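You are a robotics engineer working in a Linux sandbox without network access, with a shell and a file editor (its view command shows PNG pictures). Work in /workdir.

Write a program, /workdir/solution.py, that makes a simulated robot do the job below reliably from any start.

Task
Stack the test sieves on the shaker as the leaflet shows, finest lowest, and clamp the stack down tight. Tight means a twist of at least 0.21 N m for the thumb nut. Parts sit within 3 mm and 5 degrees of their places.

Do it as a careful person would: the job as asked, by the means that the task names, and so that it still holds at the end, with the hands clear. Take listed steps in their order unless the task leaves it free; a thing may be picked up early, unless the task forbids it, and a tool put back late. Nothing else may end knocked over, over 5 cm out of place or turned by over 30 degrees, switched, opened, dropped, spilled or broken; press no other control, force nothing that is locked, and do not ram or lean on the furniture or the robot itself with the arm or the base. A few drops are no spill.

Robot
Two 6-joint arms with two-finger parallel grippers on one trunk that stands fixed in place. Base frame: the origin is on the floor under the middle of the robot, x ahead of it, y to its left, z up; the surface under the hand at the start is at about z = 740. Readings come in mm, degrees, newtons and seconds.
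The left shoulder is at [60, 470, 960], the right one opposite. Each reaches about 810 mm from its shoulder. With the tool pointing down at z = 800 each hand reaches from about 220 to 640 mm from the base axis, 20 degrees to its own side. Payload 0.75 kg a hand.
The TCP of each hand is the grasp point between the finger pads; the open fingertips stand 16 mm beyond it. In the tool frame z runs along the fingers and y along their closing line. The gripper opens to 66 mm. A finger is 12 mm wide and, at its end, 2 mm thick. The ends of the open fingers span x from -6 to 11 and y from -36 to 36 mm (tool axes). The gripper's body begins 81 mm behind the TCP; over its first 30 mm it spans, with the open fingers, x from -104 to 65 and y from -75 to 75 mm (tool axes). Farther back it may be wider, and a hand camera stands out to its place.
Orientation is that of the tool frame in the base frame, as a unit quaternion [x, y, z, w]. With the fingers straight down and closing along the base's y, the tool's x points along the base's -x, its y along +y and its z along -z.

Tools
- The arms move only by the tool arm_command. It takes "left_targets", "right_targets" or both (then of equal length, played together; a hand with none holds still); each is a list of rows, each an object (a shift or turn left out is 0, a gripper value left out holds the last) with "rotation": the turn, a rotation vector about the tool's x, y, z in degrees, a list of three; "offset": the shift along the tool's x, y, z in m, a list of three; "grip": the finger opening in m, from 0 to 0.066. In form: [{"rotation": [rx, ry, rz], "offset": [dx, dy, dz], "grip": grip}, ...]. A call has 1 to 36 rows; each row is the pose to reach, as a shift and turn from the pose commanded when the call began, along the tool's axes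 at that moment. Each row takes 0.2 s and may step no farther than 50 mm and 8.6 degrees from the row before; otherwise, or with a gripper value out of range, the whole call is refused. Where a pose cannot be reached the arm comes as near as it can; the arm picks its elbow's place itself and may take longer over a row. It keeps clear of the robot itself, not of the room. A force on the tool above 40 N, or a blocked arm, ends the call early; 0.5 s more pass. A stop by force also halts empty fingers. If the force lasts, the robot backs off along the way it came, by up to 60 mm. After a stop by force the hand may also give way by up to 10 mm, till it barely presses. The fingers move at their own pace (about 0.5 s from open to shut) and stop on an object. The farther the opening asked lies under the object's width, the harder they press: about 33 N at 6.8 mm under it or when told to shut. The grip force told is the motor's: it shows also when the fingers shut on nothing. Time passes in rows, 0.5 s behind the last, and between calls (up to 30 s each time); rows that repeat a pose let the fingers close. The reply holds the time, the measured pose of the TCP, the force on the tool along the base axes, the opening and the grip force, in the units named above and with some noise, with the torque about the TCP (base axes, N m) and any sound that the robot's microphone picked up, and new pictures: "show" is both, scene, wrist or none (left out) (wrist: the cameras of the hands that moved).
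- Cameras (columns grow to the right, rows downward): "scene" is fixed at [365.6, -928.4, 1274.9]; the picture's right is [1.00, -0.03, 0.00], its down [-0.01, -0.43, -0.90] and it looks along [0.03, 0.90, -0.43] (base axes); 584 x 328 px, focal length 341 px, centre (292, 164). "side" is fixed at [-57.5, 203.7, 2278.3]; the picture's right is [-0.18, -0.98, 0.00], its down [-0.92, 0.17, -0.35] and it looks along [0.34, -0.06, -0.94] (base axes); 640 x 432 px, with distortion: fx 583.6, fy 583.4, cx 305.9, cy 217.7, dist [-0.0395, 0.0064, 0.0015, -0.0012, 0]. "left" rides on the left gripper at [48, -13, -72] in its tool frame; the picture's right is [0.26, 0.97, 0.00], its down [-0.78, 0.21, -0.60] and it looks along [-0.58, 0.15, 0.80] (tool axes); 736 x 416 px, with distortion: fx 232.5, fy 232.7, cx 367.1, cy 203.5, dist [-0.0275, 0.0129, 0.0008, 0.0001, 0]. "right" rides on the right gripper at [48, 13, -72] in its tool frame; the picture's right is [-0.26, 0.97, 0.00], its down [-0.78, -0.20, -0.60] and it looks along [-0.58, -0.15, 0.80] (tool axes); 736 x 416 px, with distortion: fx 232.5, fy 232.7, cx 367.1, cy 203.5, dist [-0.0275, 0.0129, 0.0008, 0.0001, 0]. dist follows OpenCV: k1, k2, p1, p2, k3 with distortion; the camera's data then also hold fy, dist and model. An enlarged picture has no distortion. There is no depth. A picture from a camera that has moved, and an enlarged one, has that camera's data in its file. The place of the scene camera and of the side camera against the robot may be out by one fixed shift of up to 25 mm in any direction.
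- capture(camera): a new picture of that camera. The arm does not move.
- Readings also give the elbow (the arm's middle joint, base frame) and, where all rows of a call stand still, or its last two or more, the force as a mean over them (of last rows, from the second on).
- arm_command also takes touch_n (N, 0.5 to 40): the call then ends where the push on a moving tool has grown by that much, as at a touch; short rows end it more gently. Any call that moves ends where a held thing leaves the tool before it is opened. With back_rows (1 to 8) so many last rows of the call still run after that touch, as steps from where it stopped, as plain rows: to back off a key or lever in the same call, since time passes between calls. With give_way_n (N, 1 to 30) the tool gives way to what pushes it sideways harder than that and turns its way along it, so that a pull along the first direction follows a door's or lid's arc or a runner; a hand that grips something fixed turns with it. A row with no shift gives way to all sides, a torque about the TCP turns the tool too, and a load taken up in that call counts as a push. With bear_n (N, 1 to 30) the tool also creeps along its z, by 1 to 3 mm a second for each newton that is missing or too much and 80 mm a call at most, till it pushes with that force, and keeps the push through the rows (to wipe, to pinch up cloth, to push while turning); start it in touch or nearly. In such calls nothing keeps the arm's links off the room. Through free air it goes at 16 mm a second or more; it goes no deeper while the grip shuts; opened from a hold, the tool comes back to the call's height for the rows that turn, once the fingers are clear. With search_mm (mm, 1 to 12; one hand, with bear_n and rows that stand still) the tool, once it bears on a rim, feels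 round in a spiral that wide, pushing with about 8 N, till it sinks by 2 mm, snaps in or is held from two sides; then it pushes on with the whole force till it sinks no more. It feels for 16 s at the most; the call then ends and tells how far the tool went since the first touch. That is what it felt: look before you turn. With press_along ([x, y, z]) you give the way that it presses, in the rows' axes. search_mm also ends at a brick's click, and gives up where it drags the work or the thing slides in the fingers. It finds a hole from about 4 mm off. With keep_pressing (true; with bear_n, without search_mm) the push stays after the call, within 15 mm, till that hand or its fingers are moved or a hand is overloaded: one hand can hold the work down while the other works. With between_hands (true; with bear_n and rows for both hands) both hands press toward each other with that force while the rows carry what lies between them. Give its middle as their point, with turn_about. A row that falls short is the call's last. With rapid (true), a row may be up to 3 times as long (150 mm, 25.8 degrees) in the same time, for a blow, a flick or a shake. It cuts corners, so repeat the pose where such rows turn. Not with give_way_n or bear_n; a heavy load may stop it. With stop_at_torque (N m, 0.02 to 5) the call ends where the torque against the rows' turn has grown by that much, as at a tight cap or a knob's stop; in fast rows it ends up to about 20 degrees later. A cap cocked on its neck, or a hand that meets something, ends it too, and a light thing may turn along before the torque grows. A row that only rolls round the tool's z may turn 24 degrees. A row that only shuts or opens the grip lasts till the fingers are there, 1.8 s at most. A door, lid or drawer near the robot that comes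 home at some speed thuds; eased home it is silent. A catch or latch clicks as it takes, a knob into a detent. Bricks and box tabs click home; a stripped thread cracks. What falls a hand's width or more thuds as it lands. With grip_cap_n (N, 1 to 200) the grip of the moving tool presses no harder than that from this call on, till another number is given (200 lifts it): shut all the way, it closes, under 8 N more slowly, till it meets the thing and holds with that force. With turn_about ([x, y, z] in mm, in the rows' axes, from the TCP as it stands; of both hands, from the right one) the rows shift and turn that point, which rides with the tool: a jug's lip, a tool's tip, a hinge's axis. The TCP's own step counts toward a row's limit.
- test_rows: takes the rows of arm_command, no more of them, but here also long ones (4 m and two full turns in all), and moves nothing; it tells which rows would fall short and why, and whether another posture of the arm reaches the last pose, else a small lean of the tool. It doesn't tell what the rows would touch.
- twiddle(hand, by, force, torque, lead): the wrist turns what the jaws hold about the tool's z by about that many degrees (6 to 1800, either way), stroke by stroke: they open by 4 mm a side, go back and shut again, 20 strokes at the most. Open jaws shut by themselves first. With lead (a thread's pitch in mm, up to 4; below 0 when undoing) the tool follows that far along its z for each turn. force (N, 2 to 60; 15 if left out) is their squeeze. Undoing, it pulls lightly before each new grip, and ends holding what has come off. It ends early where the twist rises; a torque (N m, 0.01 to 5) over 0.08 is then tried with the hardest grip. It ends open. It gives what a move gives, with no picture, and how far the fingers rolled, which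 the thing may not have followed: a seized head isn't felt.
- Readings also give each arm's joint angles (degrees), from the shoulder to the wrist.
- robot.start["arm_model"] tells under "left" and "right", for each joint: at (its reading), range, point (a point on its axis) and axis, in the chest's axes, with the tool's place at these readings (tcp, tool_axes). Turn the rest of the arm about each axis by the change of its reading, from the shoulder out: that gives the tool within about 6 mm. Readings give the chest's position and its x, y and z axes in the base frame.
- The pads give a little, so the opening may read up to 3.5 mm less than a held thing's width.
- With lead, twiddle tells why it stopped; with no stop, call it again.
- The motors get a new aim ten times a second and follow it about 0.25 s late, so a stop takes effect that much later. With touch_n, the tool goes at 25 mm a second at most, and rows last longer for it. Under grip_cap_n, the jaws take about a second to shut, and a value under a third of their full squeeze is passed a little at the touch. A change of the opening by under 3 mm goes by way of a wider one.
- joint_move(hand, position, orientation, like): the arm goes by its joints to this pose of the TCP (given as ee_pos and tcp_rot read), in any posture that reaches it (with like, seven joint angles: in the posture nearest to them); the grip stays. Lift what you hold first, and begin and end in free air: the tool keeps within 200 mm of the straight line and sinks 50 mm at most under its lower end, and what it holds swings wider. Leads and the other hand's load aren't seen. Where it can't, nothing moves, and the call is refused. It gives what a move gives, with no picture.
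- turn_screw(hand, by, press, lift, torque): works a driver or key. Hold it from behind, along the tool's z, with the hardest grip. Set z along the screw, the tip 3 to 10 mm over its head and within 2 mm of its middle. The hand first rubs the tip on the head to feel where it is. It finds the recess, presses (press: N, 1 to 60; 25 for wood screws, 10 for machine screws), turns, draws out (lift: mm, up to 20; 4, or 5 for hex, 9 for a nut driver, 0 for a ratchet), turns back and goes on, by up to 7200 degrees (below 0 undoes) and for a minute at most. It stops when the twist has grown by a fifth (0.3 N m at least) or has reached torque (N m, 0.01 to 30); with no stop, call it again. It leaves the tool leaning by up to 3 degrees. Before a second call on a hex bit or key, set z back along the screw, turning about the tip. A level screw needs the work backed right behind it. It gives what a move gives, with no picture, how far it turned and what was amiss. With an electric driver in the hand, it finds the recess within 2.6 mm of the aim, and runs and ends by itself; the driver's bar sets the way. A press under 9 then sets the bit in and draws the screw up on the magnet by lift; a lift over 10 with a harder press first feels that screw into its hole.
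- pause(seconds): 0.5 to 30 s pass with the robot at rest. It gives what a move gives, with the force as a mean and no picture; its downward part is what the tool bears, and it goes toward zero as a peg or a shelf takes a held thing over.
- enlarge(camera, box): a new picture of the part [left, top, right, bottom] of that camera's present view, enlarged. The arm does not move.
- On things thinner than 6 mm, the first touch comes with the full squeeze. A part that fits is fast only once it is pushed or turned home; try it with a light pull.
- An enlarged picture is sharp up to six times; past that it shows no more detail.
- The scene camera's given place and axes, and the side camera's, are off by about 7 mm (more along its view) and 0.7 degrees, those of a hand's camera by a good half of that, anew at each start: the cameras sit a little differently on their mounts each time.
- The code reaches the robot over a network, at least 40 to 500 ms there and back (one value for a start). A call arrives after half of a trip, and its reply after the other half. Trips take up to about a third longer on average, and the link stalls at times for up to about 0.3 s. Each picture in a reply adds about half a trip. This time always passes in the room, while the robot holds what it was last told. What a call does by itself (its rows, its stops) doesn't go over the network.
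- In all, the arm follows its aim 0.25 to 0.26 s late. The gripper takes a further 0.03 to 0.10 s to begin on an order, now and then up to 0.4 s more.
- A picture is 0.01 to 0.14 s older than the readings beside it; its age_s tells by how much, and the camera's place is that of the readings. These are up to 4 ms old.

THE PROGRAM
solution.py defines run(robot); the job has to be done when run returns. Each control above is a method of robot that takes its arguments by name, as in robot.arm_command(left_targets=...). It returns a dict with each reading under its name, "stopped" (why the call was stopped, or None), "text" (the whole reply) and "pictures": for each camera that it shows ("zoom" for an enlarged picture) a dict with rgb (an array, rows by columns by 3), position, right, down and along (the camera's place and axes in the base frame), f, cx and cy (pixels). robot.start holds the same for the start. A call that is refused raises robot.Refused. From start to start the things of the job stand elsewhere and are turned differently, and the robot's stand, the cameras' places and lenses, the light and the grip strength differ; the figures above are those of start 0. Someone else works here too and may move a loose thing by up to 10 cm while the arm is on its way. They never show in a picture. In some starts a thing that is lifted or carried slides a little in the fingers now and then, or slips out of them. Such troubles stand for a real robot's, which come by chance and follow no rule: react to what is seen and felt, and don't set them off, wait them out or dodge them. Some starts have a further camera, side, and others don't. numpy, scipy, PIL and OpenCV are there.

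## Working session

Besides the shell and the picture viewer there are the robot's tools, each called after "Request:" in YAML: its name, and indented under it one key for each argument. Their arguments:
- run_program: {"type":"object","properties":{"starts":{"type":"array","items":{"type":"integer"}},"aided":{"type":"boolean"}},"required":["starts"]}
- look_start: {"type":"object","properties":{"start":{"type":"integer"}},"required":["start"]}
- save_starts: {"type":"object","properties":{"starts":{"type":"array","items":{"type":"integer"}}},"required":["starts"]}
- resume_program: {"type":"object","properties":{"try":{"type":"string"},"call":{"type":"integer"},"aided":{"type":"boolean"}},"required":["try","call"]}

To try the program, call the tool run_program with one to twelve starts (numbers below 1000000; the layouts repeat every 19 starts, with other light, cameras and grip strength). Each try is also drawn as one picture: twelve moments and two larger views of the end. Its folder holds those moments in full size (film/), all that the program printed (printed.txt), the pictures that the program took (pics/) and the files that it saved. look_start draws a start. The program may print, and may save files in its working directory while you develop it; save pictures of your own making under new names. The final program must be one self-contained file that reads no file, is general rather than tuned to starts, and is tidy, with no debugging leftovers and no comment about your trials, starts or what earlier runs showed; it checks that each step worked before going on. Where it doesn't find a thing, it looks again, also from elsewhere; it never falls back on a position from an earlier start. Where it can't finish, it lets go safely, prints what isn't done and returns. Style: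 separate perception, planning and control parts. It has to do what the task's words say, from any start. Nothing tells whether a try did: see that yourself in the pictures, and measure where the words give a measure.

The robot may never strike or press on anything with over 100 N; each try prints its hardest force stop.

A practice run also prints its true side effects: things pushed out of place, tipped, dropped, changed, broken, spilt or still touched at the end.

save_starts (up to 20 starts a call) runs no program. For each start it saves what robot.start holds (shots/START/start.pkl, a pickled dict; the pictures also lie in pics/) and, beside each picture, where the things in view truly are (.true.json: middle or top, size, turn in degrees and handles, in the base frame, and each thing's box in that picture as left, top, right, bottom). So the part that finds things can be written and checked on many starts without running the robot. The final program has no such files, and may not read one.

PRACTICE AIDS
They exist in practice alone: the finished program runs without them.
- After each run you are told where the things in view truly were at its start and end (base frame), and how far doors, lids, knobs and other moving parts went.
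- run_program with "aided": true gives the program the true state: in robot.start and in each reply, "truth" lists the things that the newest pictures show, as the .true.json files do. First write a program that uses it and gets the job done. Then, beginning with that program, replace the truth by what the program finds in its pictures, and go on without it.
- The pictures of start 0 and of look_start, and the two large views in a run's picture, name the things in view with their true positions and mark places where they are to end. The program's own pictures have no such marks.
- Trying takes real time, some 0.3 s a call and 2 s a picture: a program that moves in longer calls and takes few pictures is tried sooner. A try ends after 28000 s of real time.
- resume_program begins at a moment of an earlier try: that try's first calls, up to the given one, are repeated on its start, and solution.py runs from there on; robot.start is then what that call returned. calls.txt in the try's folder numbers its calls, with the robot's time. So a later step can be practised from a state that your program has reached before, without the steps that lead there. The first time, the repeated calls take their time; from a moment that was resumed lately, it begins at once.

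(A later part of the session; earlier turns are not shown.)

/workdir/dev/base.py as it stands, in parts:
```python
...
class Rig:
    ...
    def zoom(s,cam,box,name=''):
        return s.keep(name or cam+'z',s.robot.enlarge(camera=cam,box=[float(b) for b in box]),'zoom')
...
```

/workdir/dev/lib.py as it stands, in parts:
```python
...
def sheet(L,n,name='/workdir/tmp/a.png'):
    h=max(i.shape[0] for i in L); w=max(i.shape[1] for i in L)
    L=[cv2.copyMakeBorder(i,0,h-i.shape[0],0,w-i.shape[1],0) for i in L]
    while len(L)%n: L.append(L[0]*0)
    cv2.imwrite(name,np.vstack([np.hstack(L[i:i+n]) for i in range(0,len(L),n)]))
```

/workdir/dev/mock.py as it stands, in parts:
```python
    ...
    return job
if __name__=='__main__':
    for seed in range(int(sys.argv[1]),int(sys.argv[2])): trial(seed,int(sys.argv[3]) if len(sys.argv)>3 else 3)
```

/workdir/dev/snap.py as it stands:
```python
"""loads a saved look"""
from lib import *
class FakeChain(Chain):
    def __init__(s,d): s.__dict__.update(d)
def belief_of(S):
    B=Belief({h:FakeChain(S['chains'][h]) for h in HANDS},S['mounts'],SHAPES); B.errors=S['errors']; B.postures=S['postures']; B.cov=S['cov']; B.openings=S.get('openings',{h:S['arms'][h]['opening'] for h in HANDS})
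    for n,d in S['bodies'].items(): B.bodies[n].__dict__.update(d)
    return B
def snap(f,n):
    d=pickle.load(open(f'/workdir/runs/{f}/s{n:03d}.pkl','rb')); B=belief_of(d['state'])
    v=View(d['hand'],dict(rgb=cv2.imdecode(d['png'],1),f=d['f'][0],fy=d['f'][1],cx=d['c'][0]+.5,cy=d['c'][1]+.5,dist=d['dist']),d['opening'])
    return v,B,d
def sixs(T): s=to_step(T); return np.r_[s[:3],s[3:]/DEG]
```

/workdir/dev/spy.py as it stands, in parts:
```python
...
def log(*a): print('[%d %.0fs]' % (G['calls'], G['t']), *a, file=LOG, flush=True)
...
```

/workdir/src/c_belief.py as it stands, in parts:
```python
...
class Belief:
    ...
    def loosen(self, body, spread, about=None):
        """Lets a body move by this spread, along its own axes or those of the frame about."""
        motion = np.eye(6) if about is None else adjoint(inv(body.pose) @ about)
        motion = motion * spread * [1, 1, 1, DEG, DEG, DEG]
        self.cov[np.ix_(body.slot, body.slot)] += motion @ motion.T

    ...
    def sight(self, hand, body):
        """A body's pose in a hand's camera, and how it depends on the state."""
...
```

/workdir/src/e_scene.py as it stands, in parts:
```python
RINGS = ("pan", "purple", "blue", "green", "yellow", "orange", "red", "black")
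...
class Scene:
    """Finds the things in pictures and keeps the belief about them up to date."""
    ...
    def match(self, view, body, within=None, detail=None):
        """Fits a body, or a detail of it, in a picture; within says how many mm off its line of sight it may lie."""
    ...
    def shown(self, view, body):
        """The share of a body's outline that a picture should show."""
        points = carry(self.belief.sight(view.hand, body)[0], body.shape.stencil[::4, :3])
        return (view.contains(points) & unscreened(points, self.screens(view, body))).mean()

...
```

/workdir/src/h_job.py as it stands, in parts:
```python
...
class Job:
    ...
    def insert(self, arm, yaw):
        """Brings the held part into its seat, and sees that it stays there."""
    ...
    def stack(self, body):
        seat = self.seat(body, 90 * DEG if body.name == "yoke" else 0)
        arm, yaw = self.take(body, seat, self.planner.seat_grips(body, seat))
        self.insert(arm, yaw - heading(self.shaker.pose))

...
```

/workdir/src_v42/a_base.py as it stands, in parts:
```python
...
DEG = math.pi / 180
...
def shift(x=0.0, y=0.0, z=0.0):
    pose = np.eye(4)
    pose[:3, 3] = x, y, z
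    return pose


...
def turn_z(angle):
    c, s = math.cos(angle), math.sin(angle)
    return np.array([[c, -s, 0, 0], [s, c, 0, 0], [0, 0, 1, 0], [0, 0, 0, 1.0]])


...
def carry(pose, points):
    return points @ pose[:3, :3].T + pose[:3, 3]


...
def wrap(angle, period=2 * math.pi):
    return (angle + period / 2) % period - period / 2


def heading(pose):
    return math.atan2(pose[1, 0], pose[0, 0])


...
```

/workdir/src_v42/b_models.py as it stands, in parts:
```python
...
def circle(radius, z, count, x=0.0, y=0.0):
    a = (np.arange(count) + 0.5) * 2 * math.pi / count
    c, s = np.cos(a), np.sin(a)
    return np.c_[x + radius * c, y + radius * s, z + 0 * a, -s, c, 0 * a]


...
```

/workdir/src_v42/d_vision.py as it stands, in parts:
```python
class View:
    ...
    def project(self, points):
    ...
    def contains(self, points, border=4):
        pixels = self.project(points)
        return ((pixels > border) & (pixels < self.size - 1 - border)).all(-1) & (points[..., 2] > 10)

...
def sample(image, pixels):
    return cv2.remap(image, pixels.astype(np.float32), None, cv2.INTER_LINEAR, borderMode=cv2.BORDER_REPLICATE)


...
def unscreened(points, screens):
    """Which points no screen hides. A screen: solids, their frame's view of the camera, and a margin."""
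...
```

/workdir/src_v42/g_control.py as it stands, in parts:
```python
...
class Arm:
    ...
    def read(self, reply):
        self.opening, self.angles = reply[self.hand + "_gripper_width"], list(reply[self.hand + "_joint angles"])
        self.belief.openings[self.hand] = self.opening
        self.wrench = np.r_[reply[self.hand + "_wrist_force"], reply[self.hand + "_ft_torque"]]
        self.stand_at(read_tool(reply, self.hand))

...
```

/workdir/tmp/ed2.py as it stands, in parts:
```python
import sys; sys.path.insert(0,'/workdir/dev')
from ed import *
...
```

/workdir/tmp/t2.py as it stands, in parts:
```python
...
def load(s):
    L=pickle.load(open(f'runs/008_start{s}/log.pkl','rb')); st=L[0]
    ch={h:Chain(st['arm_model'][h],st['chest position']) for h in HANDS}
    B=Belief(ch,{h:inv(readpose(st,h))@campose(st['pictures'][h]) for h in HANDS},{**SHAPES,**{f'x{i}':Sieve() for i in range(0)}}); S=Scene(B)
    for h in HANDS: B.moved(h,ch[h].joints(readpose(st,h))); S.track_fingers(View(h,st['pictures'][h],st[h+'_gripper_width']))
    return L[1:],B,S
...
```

```bash
cd /workdir/runs; for s in 36 0 1 2 6 11 12 14; do echo "== $s"; grep -E "DROP|DRIFT|FALLEN|TROUBLE|REFUSED|FEEL|END|Error|LOWER.*False" 044_start$s/log.txt | grep -v injected | cut -c1-150; done
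```

```text
== 36
[33 59s] DROP black from [  61.33 -169.74   24.51] [601.92 -82.38 810.  ]
[45 91s]  FALLEN black [598.79 -82.34 751.83] tilt 1 0.63
[87 152s] DROP purple from [-134.68 -138.65   48.43] [406.52 -48.77 834.  ]
[93 168s]  FALLEN purple [403.52 -50.75 753.31] tilt 0 0.63
[225 349s] DROP yellow from [-168.51   36.78   24.34] [374.04 127.08 809.9 ]
[230 359s]  FALLEN yellow [369.99 129.61 753.22] tilt 1 0.63
[281 441s] DROP orange from [-152.5  -249.03   24.44] [ 389.32 -159.02  810.  ]
[286 451s]  FALLEN orange [ 388.71 -158.42  753.36] tilt 1 0.63
[571 836s]  DRIFT 1.7 [-0.39  1.62]
[918 1501s] END cpu 180
== 0
[43 67s]  LOWER pan False
[244 324s] DROP red from [-122.66  101.81  131.03] [374.01 192.49 916.5 ]
[249 336s]  FALLEN red [375.77 195.94 751.75] tilt 0 0.63
[296 403s] DROP black from [-135.8    -6.94   48.51] [360.3   83.73 834.  ]
[489 656s]  DRIFT 0.8 [-0.79  0.03]
[505 675s] DROP second nut from [-162.83 -331.24   17.1 ] [ 331.98 -241.1   802.58]
[510 684s]  FALLEN second nut [ 308.59 -262.91  748.81] tilt 19 0.63
[802 1237s] END cpu 139
== 1
[178 322s] DROP orange from [-159.92    0.95  117.45] [330.33  43.71 903.  ]
[185 342s]  FALLEN orange [328.43  42.83 752.62] tilt 1 0.63
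[257 464s] DROP black from [   1.55 -223.28   24.47] [ 492.17 -179.94  810.  ]
[278 517s]  FALLEN black [ 492.55 -177.37  753.94] tilt 1 0.63
[385 709s]  DRIFT 0.9 [-0.67  0.56]
[647 1315s] END cpu 137
== 2
[85 158s] DROP blue from [-57.09 228.79  48.48] [436.09 414.77 834.  ]
[90 170s]  FALLEN blue [436.13 414.44 753.34] tilt 1 0.63
[154 278s] DROP green from [-189.8  -120.79   20.74] [300.77  65.99 806.27]
[159 289s]  FALLEN green [302.58  66.33 752.91] tilt 1 0.63
[213 378s] DROP yellow from [ 99.7  218.62  48.49] [592.2  403.54 834.  ]
[218 390s]  FALLEN yellow [593.09 403.22 751.6 ] tilt 0 0.63
[303 524s] DROP black from [-149.2   -56.07  100.47] [341.75 130.65 886.  ]
[308 536s]  FALLEN black [345.04 132.2  749.57] tilt 8 0.63
[439 748s]   FEEL [ -0.87   3.7  -25.78]
[448 770s]  DRIFT 1.0 [0.78 0.63]
[680 1337s] END cpu 153
== 6
[35 77s] DROP pan from [ 89.94 192.36  48.51] [578.75 234.02 834.  ]
[40 89s]  FALLEN pan [577.91 233.38 751.63] tilt 1 0.63
[190 375s] DROP orange from [-138.86 -109.34   46.2 ] [350.18 -70.6  831.7 ]
[195 389s]  FALLEN orange [350.74 -56.14 752.58] tilt 1 0.63
[239 468s] DROP red from [-125.26   -0.54   62.24] [363.82  38.19 847.75]
[244 482s]  FALLEN red [365.15  33.13 752.21] tilt 1 0.63
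[403 788s] TROUBLE Stopped('the right arm stopped: stopped in row 12 (right hand): the held thing left the tool; the commanded pose is now the measure
[409 802s]  FALLEN yoke [ 384.34 -294.6   745.35] tilt 1 0.63
[443 870s] DROP yoke from [-80.    -0.27 231.5 ] [ 408.74   37.85 1017.  ]
[455 910s]  FALLEN yoke [419.32  47.34 794.67] tilt 12 0.63
[458 923s] TROUBLE Trouble('the yoke does not come within reach')
[458 923s] TROUBLE Trouble('the yoke does not come within reach')
[458 923s] TROUBLE Trouble('the yoke does not come within reach')
[458 923s] TROUBLE Trouble('the yoke does not come within reach')
[458 923s] TROUBLE Trouble('the yoke does not come within reach')
[458 923s] TROUBLE Trouble('the yoke does not come within reach')
[460 931s] END cpu 171
== 11
[39 82s]  LOWER pan False
[64 112s]  LOWER pan False
[177 318s] DROP green from [  98.9  -242.95   48.61] [ 590.12 -211.95  834.  ]
[190 350s]  FALLEN green [ 588.59 -209.68  752.56] tilt 1 0.63
[254 467s] DROP orange from [ -78.09 -157.95   48.23] [ 414.68 -123.39  833.72]
[259 479s]  FALLEN orange [ 413.67 -123.19  752.6 ] tilt 1 0.63
[356 644s] TROUBLE Trouble('the red does not sit in its place')
[358 654s]  FALLEN red [496.81  31.83 906.55] tilt 0 0.63
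[378 685s] DROP red from [ -0.01   0.01 158.5 ] [495.98  32.84 944.  ]
[383 698s]  FALLEN red [497.93  31.35 906.66] tilt 0 0.63
[587 1045s] DROP yoke from [-48.02  -0.75 231.48] [ 447.88   32.79 1017.  ]
[592 1059s]  FALLEN yoke [ 581.35 -167.54  758.41] tilt 5 0.63
[595 1071s] TROUBLE Trouble('the yoke is not where it was')
[598 1086s]  FALLEN yoke [ 581.48 -166.82  758.33] tilt 5 0.63
[601 1098s] TROUBLE Trouble('the yoke is not where it was')
[606 1118s]  FALLEN yoke [359.44  39.38 746.37] tilt 0 0.63
[653 1207s]   FEEL [ -0.78   2.32 -26.1 ]
[662 1228s]  DRIFT 1.4 [ 0.36 -1.39]
[947 1896s] END cpu 217
== 12
[150 230s] DROP yellow from [-150.28   54.93  122.49] [339.12  95.49 908.  ]
[155 242s]  FALLEN yellow [339.78  94.79 752.54] tilt 0 0.63
[227 345s] TROUBLE Trouble('the orange does not sit in its place')
[231 362s]  FALLEN orange [492.94  43.45 890.71] tilt 8 0.63
[249 386s] DROP orange from [  1.62  -0.3  167.17] [491.34  41.61 952.67]
[254 397s]  FALLEN orange [490.77  41.14 888.41] tilt 0 0.63
[293 440s] TROUBLE Trouble('the red is not where it was')
[467 702s] DROP first nut from [ -70.63 -230.53   18.5 ] [ 418.91 -188.2   804.  ]
[472 710s]  FALLEN first nut [ 424.08 -189.58  744.86] tilt 11 0.63
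[506 768s] DROP yoke from [-159.97    0.23   95.88] [328.55  41.92 881.38]
[511 781s]  FALLEN yoke [328.52  41.91 746.77] tilt 1 0.63
[550 850s]  DRIFT 0.6 [0.42 0.37]
[801 1389s] END cpu 179
== 14
[39 94s] TROUBLE Trouble('the pan is not where it was')
[75 163s] DROP purple from [ -96.15 -138.44   48.52] [443.76  48.86 834.  ]
[80 176s]  FALLEN purple [448.94  41.73 752.7 ] tilt 1 0.63
[229 455s] DROP orange from [-124.53    0.1    82.99] [416.04 188.2  868.5 ]
[236 473s]  FALLEN orange [418.01 185.47 752.58] tilt 1 0.63
[289 562s] DROP red from [-167.11  191.96   24.46] [373.67 379.8  810.  ]
[310 615s]  FALLEN red [373.64 378.29 753.09] tilt 1 0.63
[357 705s] DROP black from [ -87.14 -211.57   48.35] [452.87 -23.99 833.83]
[363 722s]  FALLEN black [446.96 -21.29 753.38] tilt 1 0.63
[489 946s]  DRIFT 1.0 [0.08 1.04]
[630 1279s] DROP second nut from [-95.76 158.34 187.59] [444.12 345.69 973.14]
[635 1288s]  FALLEN second nut [447.54 347.13 745.84] tilt 10 0.63
[769 1609s] END cpu 189
```

View /workdir/runs/044_start6/film.png

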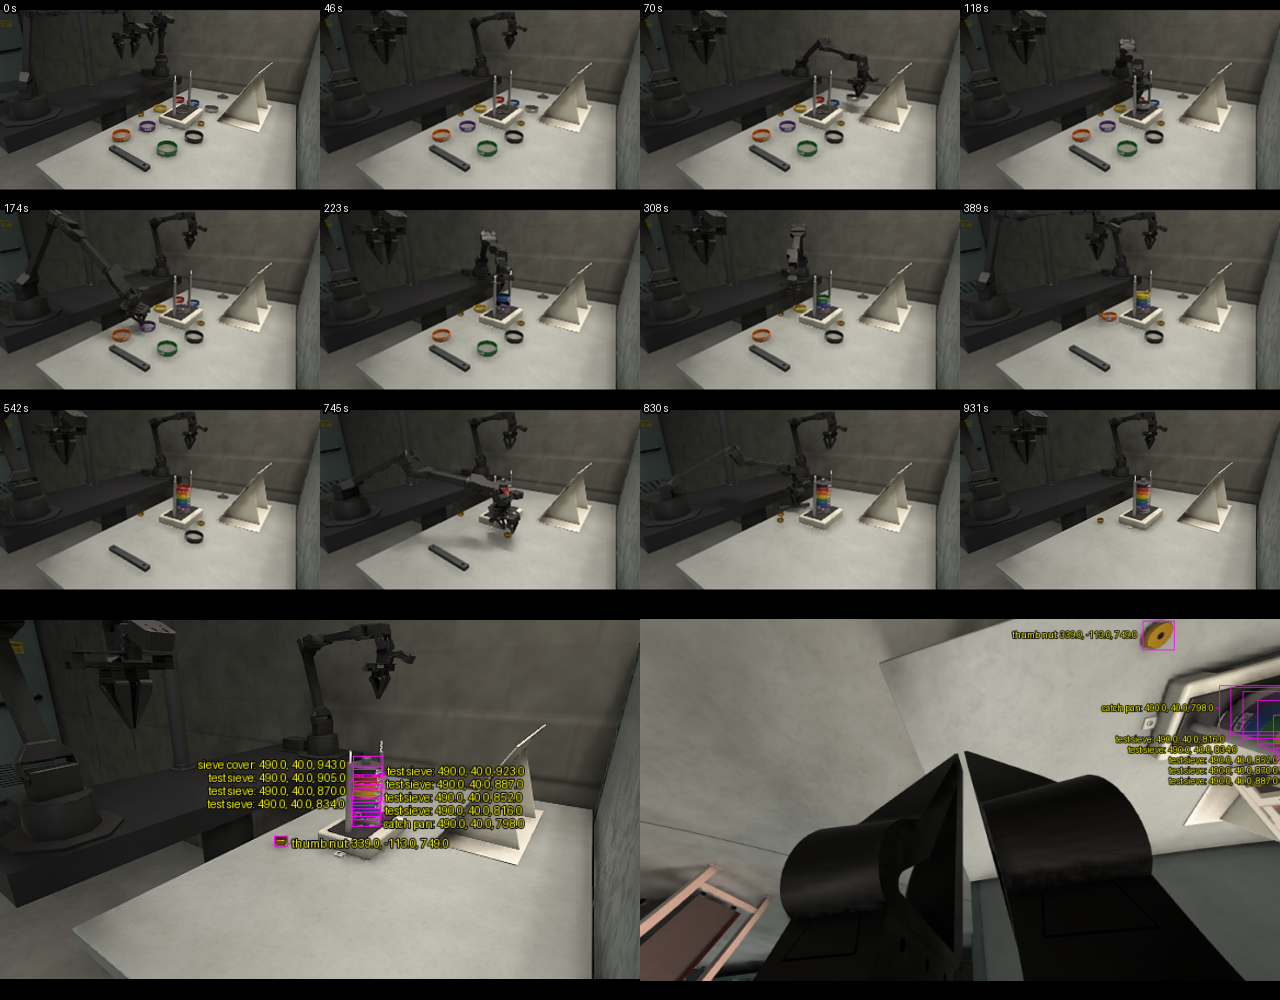

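```bash
cd /workdir && ls start0/pics tmp | head -120; python - <<'EOF'
import json
d=json.load(open('/workdir/tmp/truth0.json'))
print(json.dumps(d)[:2500])
EOF
```

```text
start0/pics:
000_left.json
000_left.png
000_right.json
000_right.png
000_scene.json
000_scene.png
000_side.json
000_side.png

tmp:
M.pkl
X.pkl
a.png
b.png
c1.py
c2.py
cal0.pkl
cal16.pkl
camerr.py
clut.npy
dims.py
e1.py
e1b.py
e2.py
e3.py
e4.py
e5.py
e6.py
ed1.py
ed2.py
f1.py
f2.py
f3.py
g1.py
g2.py
g3.py
g4.py
g5.py
grid.py
j1.py
j2.py
j3.py
j4.py
j5.py
j6.py
j7.py
j8.py
lay.py
m1.py
m1.txt
m2.txt
m_scene0.png
m_scene1.png
m_scene2.png
m_side0.png
m_side1.png
m_side2.png
mock
mockA.txt
mockB.txt
mont.py
n3.py
o0
o1
o16
o2
p1.py
p2.py
p3.py
p4.py
p5.py
p6.py
p7.py
p8.py
panlooks.pkl
q.py
q1.py
q2.py
q3.pkl
q3.py
q4.pkl
q4.py
q5.py
q6.py
r1.py
r10.py
r11.py
r12.py
r13.py
r2.py
r3.py
r4.py
r5.py
r6.py
r7.py
r7b.py
r8.py
r9.py
rows19.pkl
rows24.pkl
shakers.pkl
showlog.py
slips.py
t1.py
t2.py
t3.py
t4.py
t5.py
t6.py
t7.py
t8.py
truth0.json
truth1.json
truth10.json
truth11.json
truth12.json
truth13.json
truth14.json
truth15.json
[{"name": "catch pan", "centre": [408.0, 396.0, 752.0], "size": [77.0, 77.0, 24.0], "yaw": 129.0, "tilt": 0, "foot_top_z": [740.0, 764.0], "box": [188, 249, 218, 279]}, {"name": "test sieve", "centre": [492.0, -106.0, 752.0], "size": [77.0, 77.0, 24.0], "yaw": -23.0, "tilt": 0, "foot_top_z": [740.0, 764.0], "box": [366, 190, 394, 218]}, {"name": "test sieve", "centre": [334.0, 263.0, 752.0], "size": [77.0, 77.0, 24.0], "yaw": -137.0, "tilt": 0, "foot_top_z": [740.0, 764.0], "box": [249, 275, 272, 297]}, {"name": "test sieve", "centre": [561.0, -237.0, 752.0], "size": [77.0, 77.0, 24.0], "yaw": 145.0, "tilt": 0, "foot_top_z": [740.0, 764.0], "box": [406, 160, 434, 188]}, {"name": "test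 sieve", "centre": [585.0, 254.0, 752.0], "size": [77.0, 77.0, 24.0], "yaw": -15.0, "tilt": 0, "foot_top_z": [740.0, 764.0], "box": [233, 181, 261, 208]}, {"name": "test sieve", "centre": [380.0, -232.0, 752.0], "size": [77.0, 77.0, 24.0], "yaw": 4.0, "tilt": 0, "foot_top_z": [740.0, 764.0], "box": [427, 242, 445, 249]}, {"name": "test sieve", "centre": [461.0, 272.0, 752.0], "size": [77.0, 77.0, 24.0], "yaw": -30.0, "tilt": 0, "foot_top_z": [740.0, 764.0], "box": [232, 223, 261, 252]}, {"name": "test sieve", "centre": [341.0, 77.0, 752.0], "size": [77.0, 77.0, 24.0], "yaw": -62.0, "tilt": 0, "foot_top_z": [740.0, 764.0], "box": [311, 252, 340, 282]}, {"name": "sieve cover", "centre": [550.0, 438.0, 753.0], "size": [77.0, 77.0, 27.0], "yaw": 21.0, "tilt": 0, "foot_top_z": [740.0, 767.0], "box": [169, 205, 197, 231]}, {"name": "clamp yoke", "centre": [444.0, -385.0, 747.0], "size": [190.0, 24.0, 14.0], "yaw": 144.0, "tilt": 0, "foot_top_z": [740.0, 754.0], "box": [473, 174, 496, 217]}, {"name": "thumb nut", "centre": [621.0, 72.0, 749.0], "size": [32.0, 32.0, 18.0], "yaw": -150.0, "tilt": 0, "foot_top_z": [740.0, 758.0], "box": [303, 167, 314, 179]}, {"name": "thumb nut", "centre": [302.0, -266.0, 749.0], "size": [32.0, 32.0, 18.0], "yaw": -118.0, "tilt": 0, "foot_top_z": [740.0, 758.0], "box": [446, 253, 459, 266]}]
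```

View /workdir/start0/pics/000_scene.png

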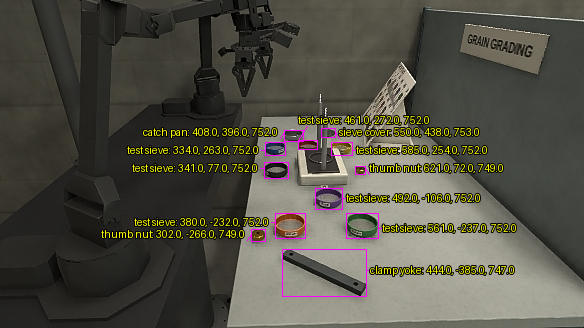

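```bash
cd /workdir && ls runs/002_start0/pics runs/003_start0/pics | head -60; ls tmp/*.png tmp/*.jpg 2>/dev/null; cat dev/l1.py | head -30
```

```text
runs/002_start0/pics:
000_left.json
000_left.png
000_right.json
000_right.png
000_scene.json
000_scene.png
000_side.json
000_side.png
001_zoom.json
001_zoom.png
002_zoom.json
002_zoom.png
003_zoom.json
003_zoom.png
004_zoom.json
004_zoom.png
005_zoom.json
005_zoom.png
006_zoom.json
006_zoom.png
007_zoom.json
007_zoom.png

runs/003_start0/pics:
000_left.json
000_left.png
000_right.json
000_right.png
000_scene.json
000_scene.png
000_side.json
000_side.png
006_zoom.json
006_zoom.png
007_zoom.json
007_zoom.png
008_right.json
008_right.png
013_zoom.json
013_zoom.png
014_zoom.json
014_zoom.png
015_right.json
015_right.png
017_zoom.json
017_zoom.png
018_zoom.json
018_zoom.png
019_right.json
019_right.png
022_zoom.json
022_zoom.png
023_zoom.json
023_zoom.png
024_zoom.json
024_zoom.png
tmp/a.png
tmp/b.png
tmp/m_scene0.png
tmp/m_scene1.png
tmp/m_scene2.png
tmp/m_side0.png
tmp/m_side1.png
tmp/m_side2.png
def main(robot):
    job = Job(robot)
    job.go('left', shift(480, 380, 1000) @ tool_down(0, 45 * DEG), 4)
    job.eyes.picture('left')
    job.eyes.picture('left', Eyes.AHEAD)
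```

```bash
cd /workdir && python - <<'EOF'
import cv2,glob,numpy as np
fs=sorted(glob.glob('runs/002_start0/pics/*zoom.png'))+sorted(glob.glob('runs/003_start0/pics/*zoom.png'))[:9]
ims=[]
for f in fs:
    im=cv2.resize(cv2.imread(f),(368,208)); cv2.putText(im,f[5:8]+' '+f[-12:-9],(4,16),0,.6,(0,255,255),2); ims.append(im)
while len(ims)%4: ims.append(ims[0]*0)
cv2.imwrite('tmp/a.png',np.vstack([np.hstack(ims[i:i+4]) for i in range(0,len(ims),4)]))
EOF
```

```text
(no output)
```

View /workdir/tmp/a.png

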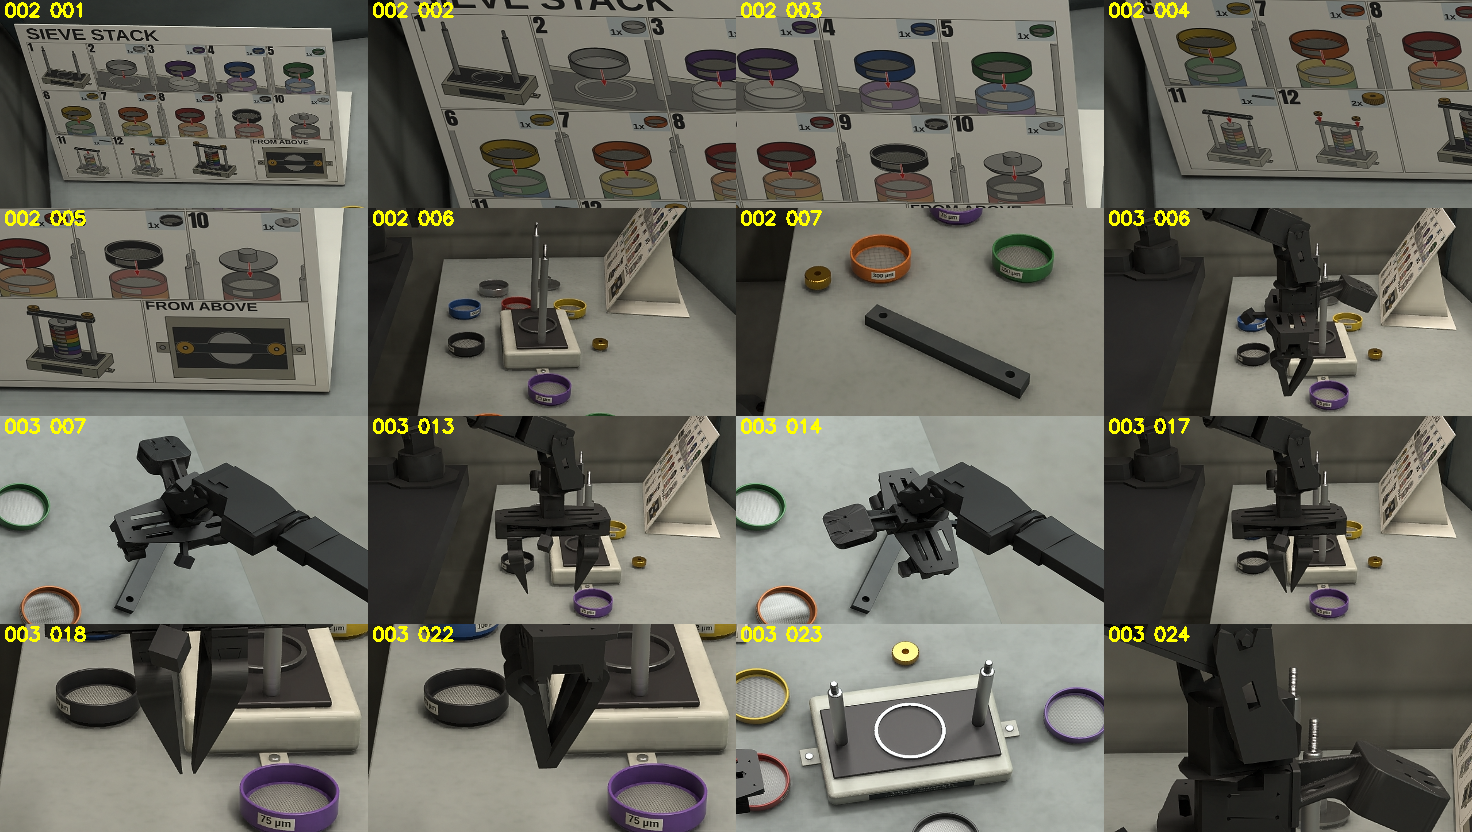

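```bash
cd /workdir && cat dev/lib.py; cat > tmp/lab1.py <<'EOF'
import sys,glob,json,pickle,re,numpy as np,math
names=("pan", "purple", "blue", "green", "yellow", "orange", "red", "black")
for f in sys.argv[1:]:
    s=int(f.split('start')[1]); T=json.load(open('/workdir/tmp/truth%d.json'%(s%19)))
    first={}
    for p in sorted(glob.glob(f+'/s[0-9]*.pkl'))[:140]:
        S=pickle.load(open(p,'rb'))['state']; n=int(p[-7:-4])
        for i,nm in enumerate(names):
            b=S['bodies'][nm]
            if i and nm not in first and b['label_known'] and b['pose'] is not None:
                if b['holder'] is None and np.linalg.norm(b['pose'][:2,3]-T[i]['centre'][:2])<25:
                    e=(math.degrees(math.atan2(b['pose'][1,0],b['pose'][0,0]))-T[i]['yaw']+90+90)%180-90
                    first[nm]='%5.1f@%-3d'%(e,n-1)
                else: first[nm]='   mv    '
    print(f[-12:],' '.join(first.get(nm,'   --    ') for nm in names[1:]))
EOF
python tmp/lab1.py runs/041* runs/043* runs/044*
```

```text
"""loads the source modules into one namespace for offline work"""
import glob,pickle,json,sys
def source(upto='z'):
    return ''.join(open(f).read() for f in sorted(glob.glob('/workdir/src/*.py')) if f.split('/')[-1][0]<=upto)
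exec(compile(source(),'src','exec'),globals())
np.set_printoptions(precision=2,suppress=True,linewidth=200)
def campose(p):
    T=np.eye(4); T[:3,:3]=Rotation.from_matrix(np.c_[p['right'],p['down'],p['along']]).as_matrix(); T[:3,3]=p['position']; return T
def readpose(r,h):
    T=np.eye(4); T[:3,:3]=Rotation.from_quat(r[h+'_tcp_rot']).as_matrix(); T[:3,3]=r[h+'_ee_pos']; return T
def truth(s):
    T={}
    for f in glob.glob(f'/workdir/shots/{s%19}/pics/*.true.json'):
        for t in json.load(open(f))['things']: T[(t['name'],tuple(t['centre']))]=t
    return list(T.values())
def overlay(view,items,sc=1,gamma=.7):
    im=cv2.resize(((view.rgb[:,:,::-1]/255.)**gamma*255).astype(np.uint8),None,fx=sc,fy=sc,interpolation=cv2.INTER_CUBIC)
    for P,col in items:
        for u in (view.project(P)+.5)*sc-.5:
            if abs(u).max()<1e4:
                x,y=int(round(u[0])),int(round(u[1]))
                if sc>1: cv2.circle(im,(x,y),1,col,-1)
                else: cv2.rectangle(im,(x,y),(x+1,y),col,-1)
    return im
def sheet(L,n,name='/workdir/tmp/a.png'):
    h=max(i.shape[0] for i in L); w=max(i.shape[1] for i in L)
    L=[cv2.copyMakeBorder(i,0,h-i.shape[0],0,w-i.shape[1],0) for i in L]
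    while len(L)%n: L.append(L[0]*0)
    cv2.imwrite(name,np.vstack([np.hstack(L[i:i+n]) for i in range(0,len(L),n)]))
041_start100  -0.2@15   -1.4@2    -0.0@28   -0.1@2   -24.0@2      mv       1.3@67 
041_start102 -42.9@12     --      -2.0@1    -0.0@4    -0.7@39    0.9@47   -0.1@54 
041_start103   0.1@13    0.3@26    0.2@33    0.0@2     1.5@46   -0.7@53    0.3@60 
041_start104  -6.0@2      --       0.1@28   -1.0@1     1.0@1    -1.2@48    0.3@6  
041_start105   0.5@5    -1.0@2     0.9@25    1.0@2    -0.9@2     0.6@57   -1.0@1  
041_start108  -0.7@5    -0.5@7     0.6@8     4.0@1     0.5@7     1.0@2    -5.0@17 
041_start110    --       0.8@21   -3.0@1    -0.1@34    0.1@5     0.0@2    -0.0@6  
041_start111  -0.7@15     --       0.3@30   -0.0@2    -2.5@7     1.0@71   -2.0@1  
041_start113   2.0@2     2.0@2    -1.0@1    -2.0@1     0.6@6     2.0@2    -0.5@6  
/041_start98  -1.1@2      --      -4.0@1    -3.0@1     0.1@5      --      -4.0@1  
/041_start99 -24.4@12    0.7@21    0.0@2    -0.0@1    -0.1@5     2.0@2    -0.0@1  
043_start100  -0.3@13   -2.4@2    -0.0@26   -0.1@2    -0.3@5      --       1.2@63 
043_start102 -90.0@12   -3.7@3    -1.0@1    -0.1@4    -0.5@45    1.0@53   -0.0@61 
043_start104  -7.6@2      --       0.1@28   -3.0@1    -1.0@1    -0.8@53    0.9@6  
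043_start108  -0.5@5    -0.6@7     0.6@8     4.0@1     0.4@7     1.0@2    -1.0@17 
043_start111  -0.5@17     --      -0.5@7    -0.1@2    -3.5@7     1.1@54   -1.0@1  
/043_start36    --       0.9@2     1.0@1    -0.0@1    -0.2@50    0.0@2      mv    
s/044_start0  -0.0@1    -0.0@2     1.0@6     0.6@4     0.1@43    0.8@2    -1.1@63 
s/044_start1  -1.0@2    -1.0@2     1.0@25   -1.0@1     0.3@38    1.0@2     0.5@58 
/044_start11  -3.3@21   -1.3@29   -0.9@37   -0.5@4    -0.2@6    -1.3@76   -1.3@102
/044_start12  -0.4@13   -0.4@21   -1.0@1   -61.0@1     0.4@47     mv      -0.4@82 
/044_start14   2.5@2    -0.0@2     4.0@1    -1.1@2     6.0@1    -0.3@77     mv    
s/044_start2    --      -2.0@2    -3.0@1   -16.3@52   -1.9@2    -1.0@3    -3.0@1  
/044_start36  -2.3@6     1.0@2     2.0@1    -0.0@1    -0.1@69    0.0@2      --    
s/044_start6    --       5.0@1     0.4@33   -0.5@40    0.6@47    1.0@2     0.3@75 
```

```bash
cd /workdir && cat > tmp/lab2.py <<'EOF'
"""collects unrolled walls of sieves on the table, in the true frame"""
import sys; sys.path.insert(0,'/workdir/dev')
from snap import *
out=[]
ZS=np.arange(-17.5,0,1.0)
for f in sys.argv[1:]:
    f=f.split('/')[-1]; s=int(f.split('start')[1]); T=json.load(open('/workdir/tmp/truth%d.json'%(s%19)))
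    L=open('/workdir/runs/%s/log.txt'%f).read()
    touched=set(); ns=len(glob.glob('/workdir/runs/%s/s[0-9]*.pkl'%f))
    for n in range(1,min(ns,130)):
        v,B,d=snap(f,n)
        S2=pickle.load(open('/workdir/runs/%s/s%03d.pkl'%(f,n+1),'rb'))['state']
        # the belief after this look, with the arms where they were at the look
        S2['postures']=d['state']['postures']; S2['openings']=d['state']['openings']
        for i,nm in enumerate(RINGS):
            b=B.bodies[nm]
            if b.holder or b.placed: touched.add(nm)
            if not i or nm in touched: continue
            p=S2['bodies'][nm]['pose']
            if S2['bodies'][nm]['holder']: p=b.pose
            if p is None or norm(p[:2,3]-T[i]['centre'][:2])>25: continue
            sc=Scene(B)
            if B.bodies['shaker'].pose is None: B.bodies['shaker'].pose=S2['bodies']['shaker']['pose']
            if B.bodies['shaker'].pose is None: continue
            B2=belief_of(S2) if not S2['bodies'][nm]['holder'] else B
            sc=Scene(B2); b=B2.bodies[nm]
            if sc.shown(v,b)<.6: continue
            B2.loosen(b,(1.5,1.5,1,.5,.5,0))
            m=sc.match(v,b)
            if m.support<.65: continue
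            pose=m.pose@turn_z((T[i]['yaw']-90)*DEG+heading(B2.bodies['shaker'].pose)-heading(b.pose))
            wall=circle(38.5,-9,360); sight=inv(pose)[:3,3]-wall[:,:3]
            cos=(sight[:,:2]*wall[:,:2]).sum(1)/38.5/norm(sight,axis=1)
            pts=carry(pose,wall[:,:3]); free=v.contains(pts)&unscreened(pts,m.screens)
            rows=np.stack([carry(pose@shift(z=z+9),wall[:,:3]) for z in ZS]); px=v.project(rows)
            out.append(dict(run=f,n=n,name=nm,img=sample(v.rgb,px),cos=cos,free=free,dv=norm(px[-1]-px[0],axis=1)/17,du=norm(np.roll(px[9],1,0)-px[9],axis=1)))
pickle.dump(out,open('/workdir/tmp/walls.pkl','wb')); print(len(out))
EOF
time python tmp/lab2.py runs/041* runs/043* runs/044*
cat > tmp/lab3.py <<'EOF'
import sys; sys.path.insert(0,'/workdir/dev')
from lib import *
W=pickle.load(open('/workdir/tmp/walls.pkl','rb'))
def strip(w,txt=''):
    im=((w['img'][::-1,:,::-1]/255.)**.7*255).astype(np.uint8); seen=(w['cos']>.05)&w['free']; im[:,~seen]=(60,0,0)
    im=np.ascontiguousarray(np.roll(im,90,1)); im=cv2.resize(im,(360,27)); im=np.vstack([im,np.zeros((3,360,3),np.uint8)])
    for a in (68,112,248,292): im[-3:,a]=255
    pad=np.zeros((30,110,3),np.uint8); cv2.putText(pad,'%s %d'%(w['run'][1:3]+'_'+w['run'].split('start')[1],w['n']),(1,11),0,.36,(255,255,255)); cv2.putText(pad,txt,(1,25),0,.36,(0,255,255))
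    return np.hstack([pad,im])
if __name__=='__main__':
    rng=np.random.default_rng(int(sys.argv[1])); S=[w for w in W if ((w['cos']>.12)&w['free']).sum()>60]; print(len(S))
    S=sorted([S[i] for i in rng.choice(len(S),96,False)],key=lambda w:w['name'])
    sheet([strip(w,'%.1f %.1f'%(w['du'].max(),w['dv'][w['cos'].argmax()])) for w in S],3)
EOF
python tmp/lab3.py 0
```

```text
967
785
real	2m19.526s
user	2m10.585s
sys	0m5.577s
```

View /workdir/tmp/a.png

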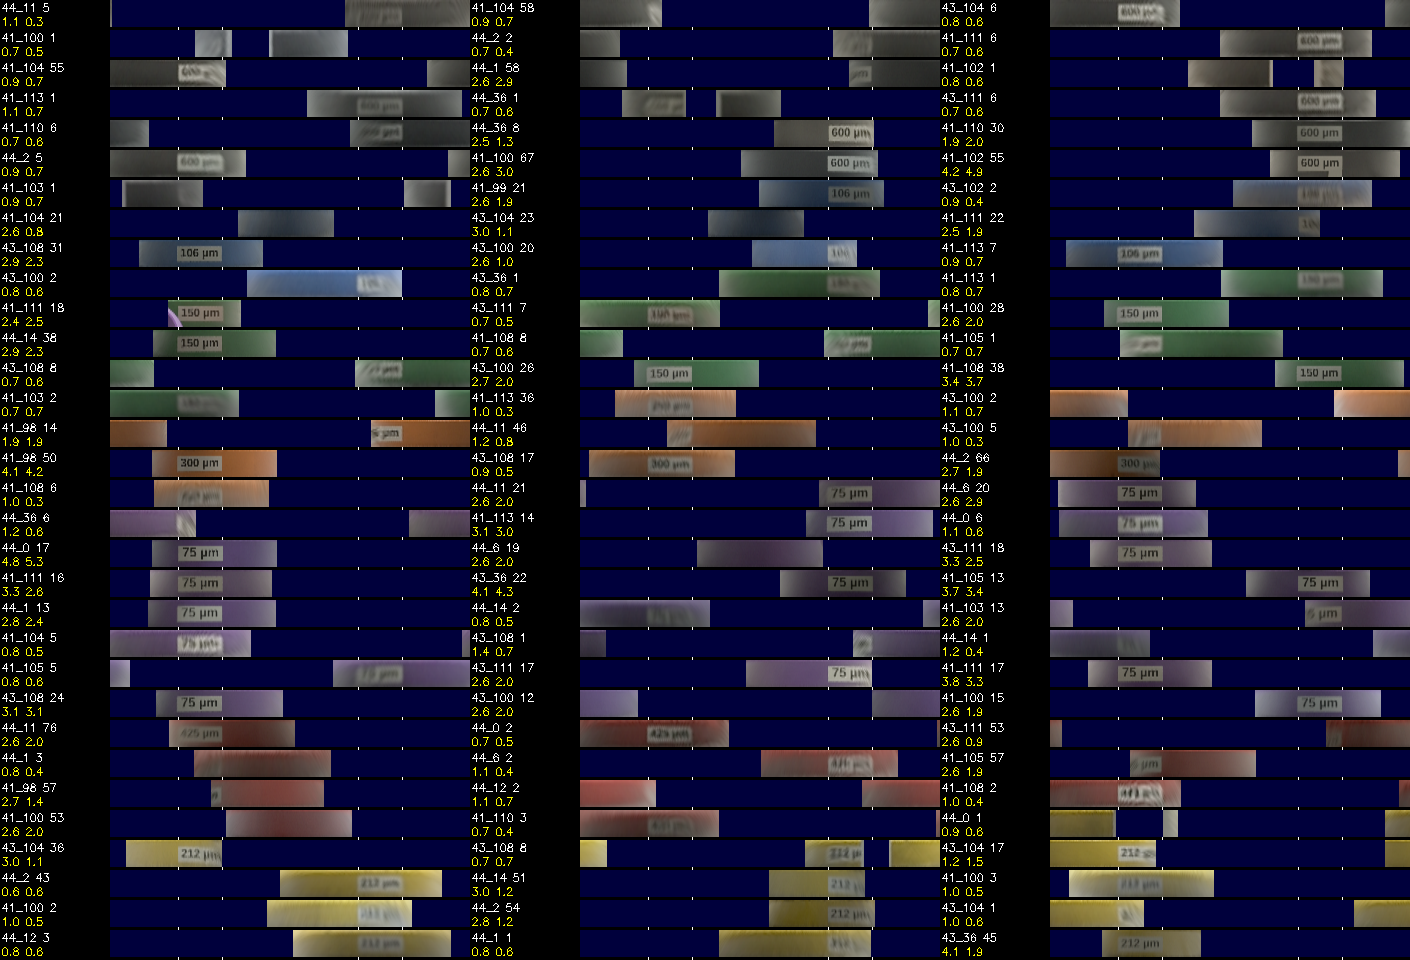

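```bash
cd /workdir && ls runs/044_start1 | grep -vE "^[os][0-9]{3}\." | head -40; cat > tmp/lab4.py <<'EOF'
import sys; sys.path.insert(0,'/workdir/dev'); sys.path.insert(0,'/workdir/tmp')
from lab3 import *
ZS=np.arange(-17.5,0,1.0)
# vertical extent of the label
acc=[]
for w in W:
    for c in (0,180):
        idx=(np.r_[-21:-18,18:21]+c)%360
        if (w['cos'][idx]>.3).all() and w['free'][idx].all() and w['dv'][idx].min()>2 and w['name']=='black':
            p=w['img'][:,idx].astype(float).mean((1,2)); acc.append((p-p.min())/np.ptp(p))
print(np.c_[ZS,np.mean(acc,0)].T)
EOF
python tmp/lab4.py
```

```text
calls.txt
film
film.png
log.txt
mark_end.pkl
mark_screw413.pkl
mark_screw555.pkl
mark_stack126.pkl
mark_stack158.pkl
mark_stack16.pkl
mark_stack181.pkl
mark_stack221.pkl
mark_stack240.pkl
mark_stack260.pkl
mark_stack307.pkl
mark_stack331.pkl
mark_stack36.pkl
mark_stack385.pkl
mark_stack527.pkl
mark_stack63.pkl
mark_stack92.pkl
moves.pkl
pics
printed.txt
solution.py
start.pkl
[[-17.5  -16.5  -15.5  -14.5  -13.5  -12.5  -11.5  -10.5   -9.5   -8.5   -7.5   -6.5   -5.5   -4.5   -3.5   -2.5   -1.5   -0.5 ]
 [  0.12   0.12   0.12   0.14   0.89   0.9    0.92   0.76   0.72   0.69   0.81   0.96   0.96   1.     0.06   0.06   0.07   0.09]]
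```

```bash
cd /workdir && cat > tmp/lab5.py <<'EOF'
import sys; sys.path.insert(0,'/workdir/dev'); sys.path.insert(0,'/workdir/tmp')
from lab3 import *
ZS=np.arange(-17.5,0,1.0); ang=(np.arange(360)+.5)*DEG; yaws=np.arange(180)*DEG
def read(w,mode,cmin=.12):
    seen=(w['cos']>cmin)&w['free']
    if seen.sum()<50: return None
    c=np.log(w['img'][:,seen]+5.0); white=c.min(2)-(0.8*c.max(2) if w['name']!='black' else 0)
    band=white[5:13].max(0)
    if mode==0: p=band
    elif mode==1: p=band-(white[[1,2]].mean(0)+white[[15,16]].mean(0))/2
    elif mode==2: p=band-np.minimum(white[[1,2]].mean(0),white[[15,16]].mean(0))
    elif mode==3: p=band-np.maximum(white[[1,2]].mean(0),white[[15,16]].mean(0))
    elif mode==4: p=band-white[[15,16]].mean(0)
    elif mode==5: p=band-white[[1,2]].mean(0)
    M=(abs(wrap(ang[seen]-yaws[:,None],math.pi))<22*DEG).astype(float); n=M.sum(1); M=M-M.mean(1,keepdims=True); p=p-p.mean()
    fits=M@p/(norm(M,axis=1)*norm(p)+1e-9); i=fits.argmax(); amp=M[i]@p/(M[i]@M[i]+1e-9)
    return (i+90)%180-90,fits[i],amp,n[i],w['du'].max(),seen.sum()
if __name__=='__main__':
  for mode in range(6):
    for cmin in (.12,.25):
        R=[(read(w,mode,cmin),w) for w in W]; A=np.array([r for r,w in R if r])
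        s=''
        for near in (0,1):
          for f,a,n in ((.7,.15,0),(.8,.15,15),(.85,.2,25)):
            k=(A[:,4]>1.7)==near; ok=k&(A[:,1]>f)&(A[:,2]>a)&(A[:,3]>n); e=abs(A[ok,0])
            s+=' | %3d/%3d >3:%2d >8:%2d'%(ok.sum(),k.sum(),(e>3).sum(),(e>8).sum())
        print(mode,cmin,s)
EOF
python tmp/lab5.py
```

```text
0 0.12  | 350/479 >3:31 >8:20 | 237/479 >3: 9 >8: 7 | 134/479 >3: 3 >8: 2 | 250/327 >3:13 >8:11 | 175/327 >3: 7 >8: 7 | 113/327 >3: 4 >8: 4
0 0.25  | 328/399 >3:24 >8:15 | 252/399 >3: 9 >8: 4 | 203/399 >3: 3 >8: 0 | 208/247 >3:12 >8:12 | 184/247 >3: 3 >8: 3 | 135/247 >3: 0 >8: 0
1 0.12  | 271/479 >3:15 >8: 7 | 235/479 >3:10 >8: 4 | 186/479 >3: 3 >8: 2 | 275/327 >3: 6 >8: 3 | 252/327 >3: 4 >8: 1 | 210/327 >3: 1 >8: 0
1 0.25  | 279/399 >3:14 >8: 9 | 236/399 >3: 9 >8: 4 | 191/399 >3: 5 >8: 4 | 215/247 >3: 4 >8: 3 | 196/247 >3: 1 >8: 0 | 150/247 >3: 0 >8: 0
2 0.12  | 284/479 >3:28 >8:21 | 237/479 >3:13 >8: 9 | 197/479 >3: 4 >8: 4 | 279/327 >3: 9 >8: 5 | 252/327 >3: 6 >8: 3 | 206/327 >3: 2 >8: 1
2 0.25  | 282/399 >3:22 >8:18 | 235/399 >3:15 >8:14 | 192/399 >3: 5 >8: 5 | 216/247 >3: 4 >8: 3 | 195/247 >3: 3 >8: 2 | 148/247 >3: 1 >8: 0
3 0.12  | 247/479 >3:21 >8: 9 | 207/479 >3: 9 >8: 2 | 161/479 >3: 1 >8: 0 | 259/327 >3: 4 >8: 2 | 236/327 >3: 1 >8: 0 | 195/327 >3: 1 >8: 0
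3 0.25  | 264/399 >3: 8 >8: 2 | 225/399 >3: 4 >8: 0 | 170/399 >3: 0 >8: 0 | 210/247 >3: 2 >8: 1 | 192/247 >3: 1 >8: 0 | 149/247 >3: 1 >8: 0
4 0.12  | 299/479 >3:28 >8:20 | 240/479 >3: 9 >8: 5 | 197/479 >3: 4 >8: 4 | 282/327 >3: 4 >8: 3 | 261/327 >3: 3 >8: 2 | 223/327 >3: 3 >8: 2
4 0.25  | 288/399 >3:24 >8:18 | 232/399 >3:14 >8:11 | 188/399 >3: 5 >8: 5 | 217/247 >3: 4 >8: 3 | 199/247 >3: 3 >8: 2 | 157/247 >3: 2 >8: 1
5 0.12  | 239/479 >3:25 >8:13 | 204/479 >3:14 >8: 6 | 161/479 >3: 1 >8: 0 | 247/327 >3:20 >8:11 | 219/327 >3:10 >8: 3 | 176/327 >3: 3 >8: 0
5 0.25  | 254/399 >3: 8 >8: 4 | 224/399 >3: 6 >8: 3 | 173/399 >3: 0 >8: 0 | 208/247 >3: 6 >8: 3 | 183/247 >3: 3 >8: 0 | 142/247 >3: 2 >8: 0
```

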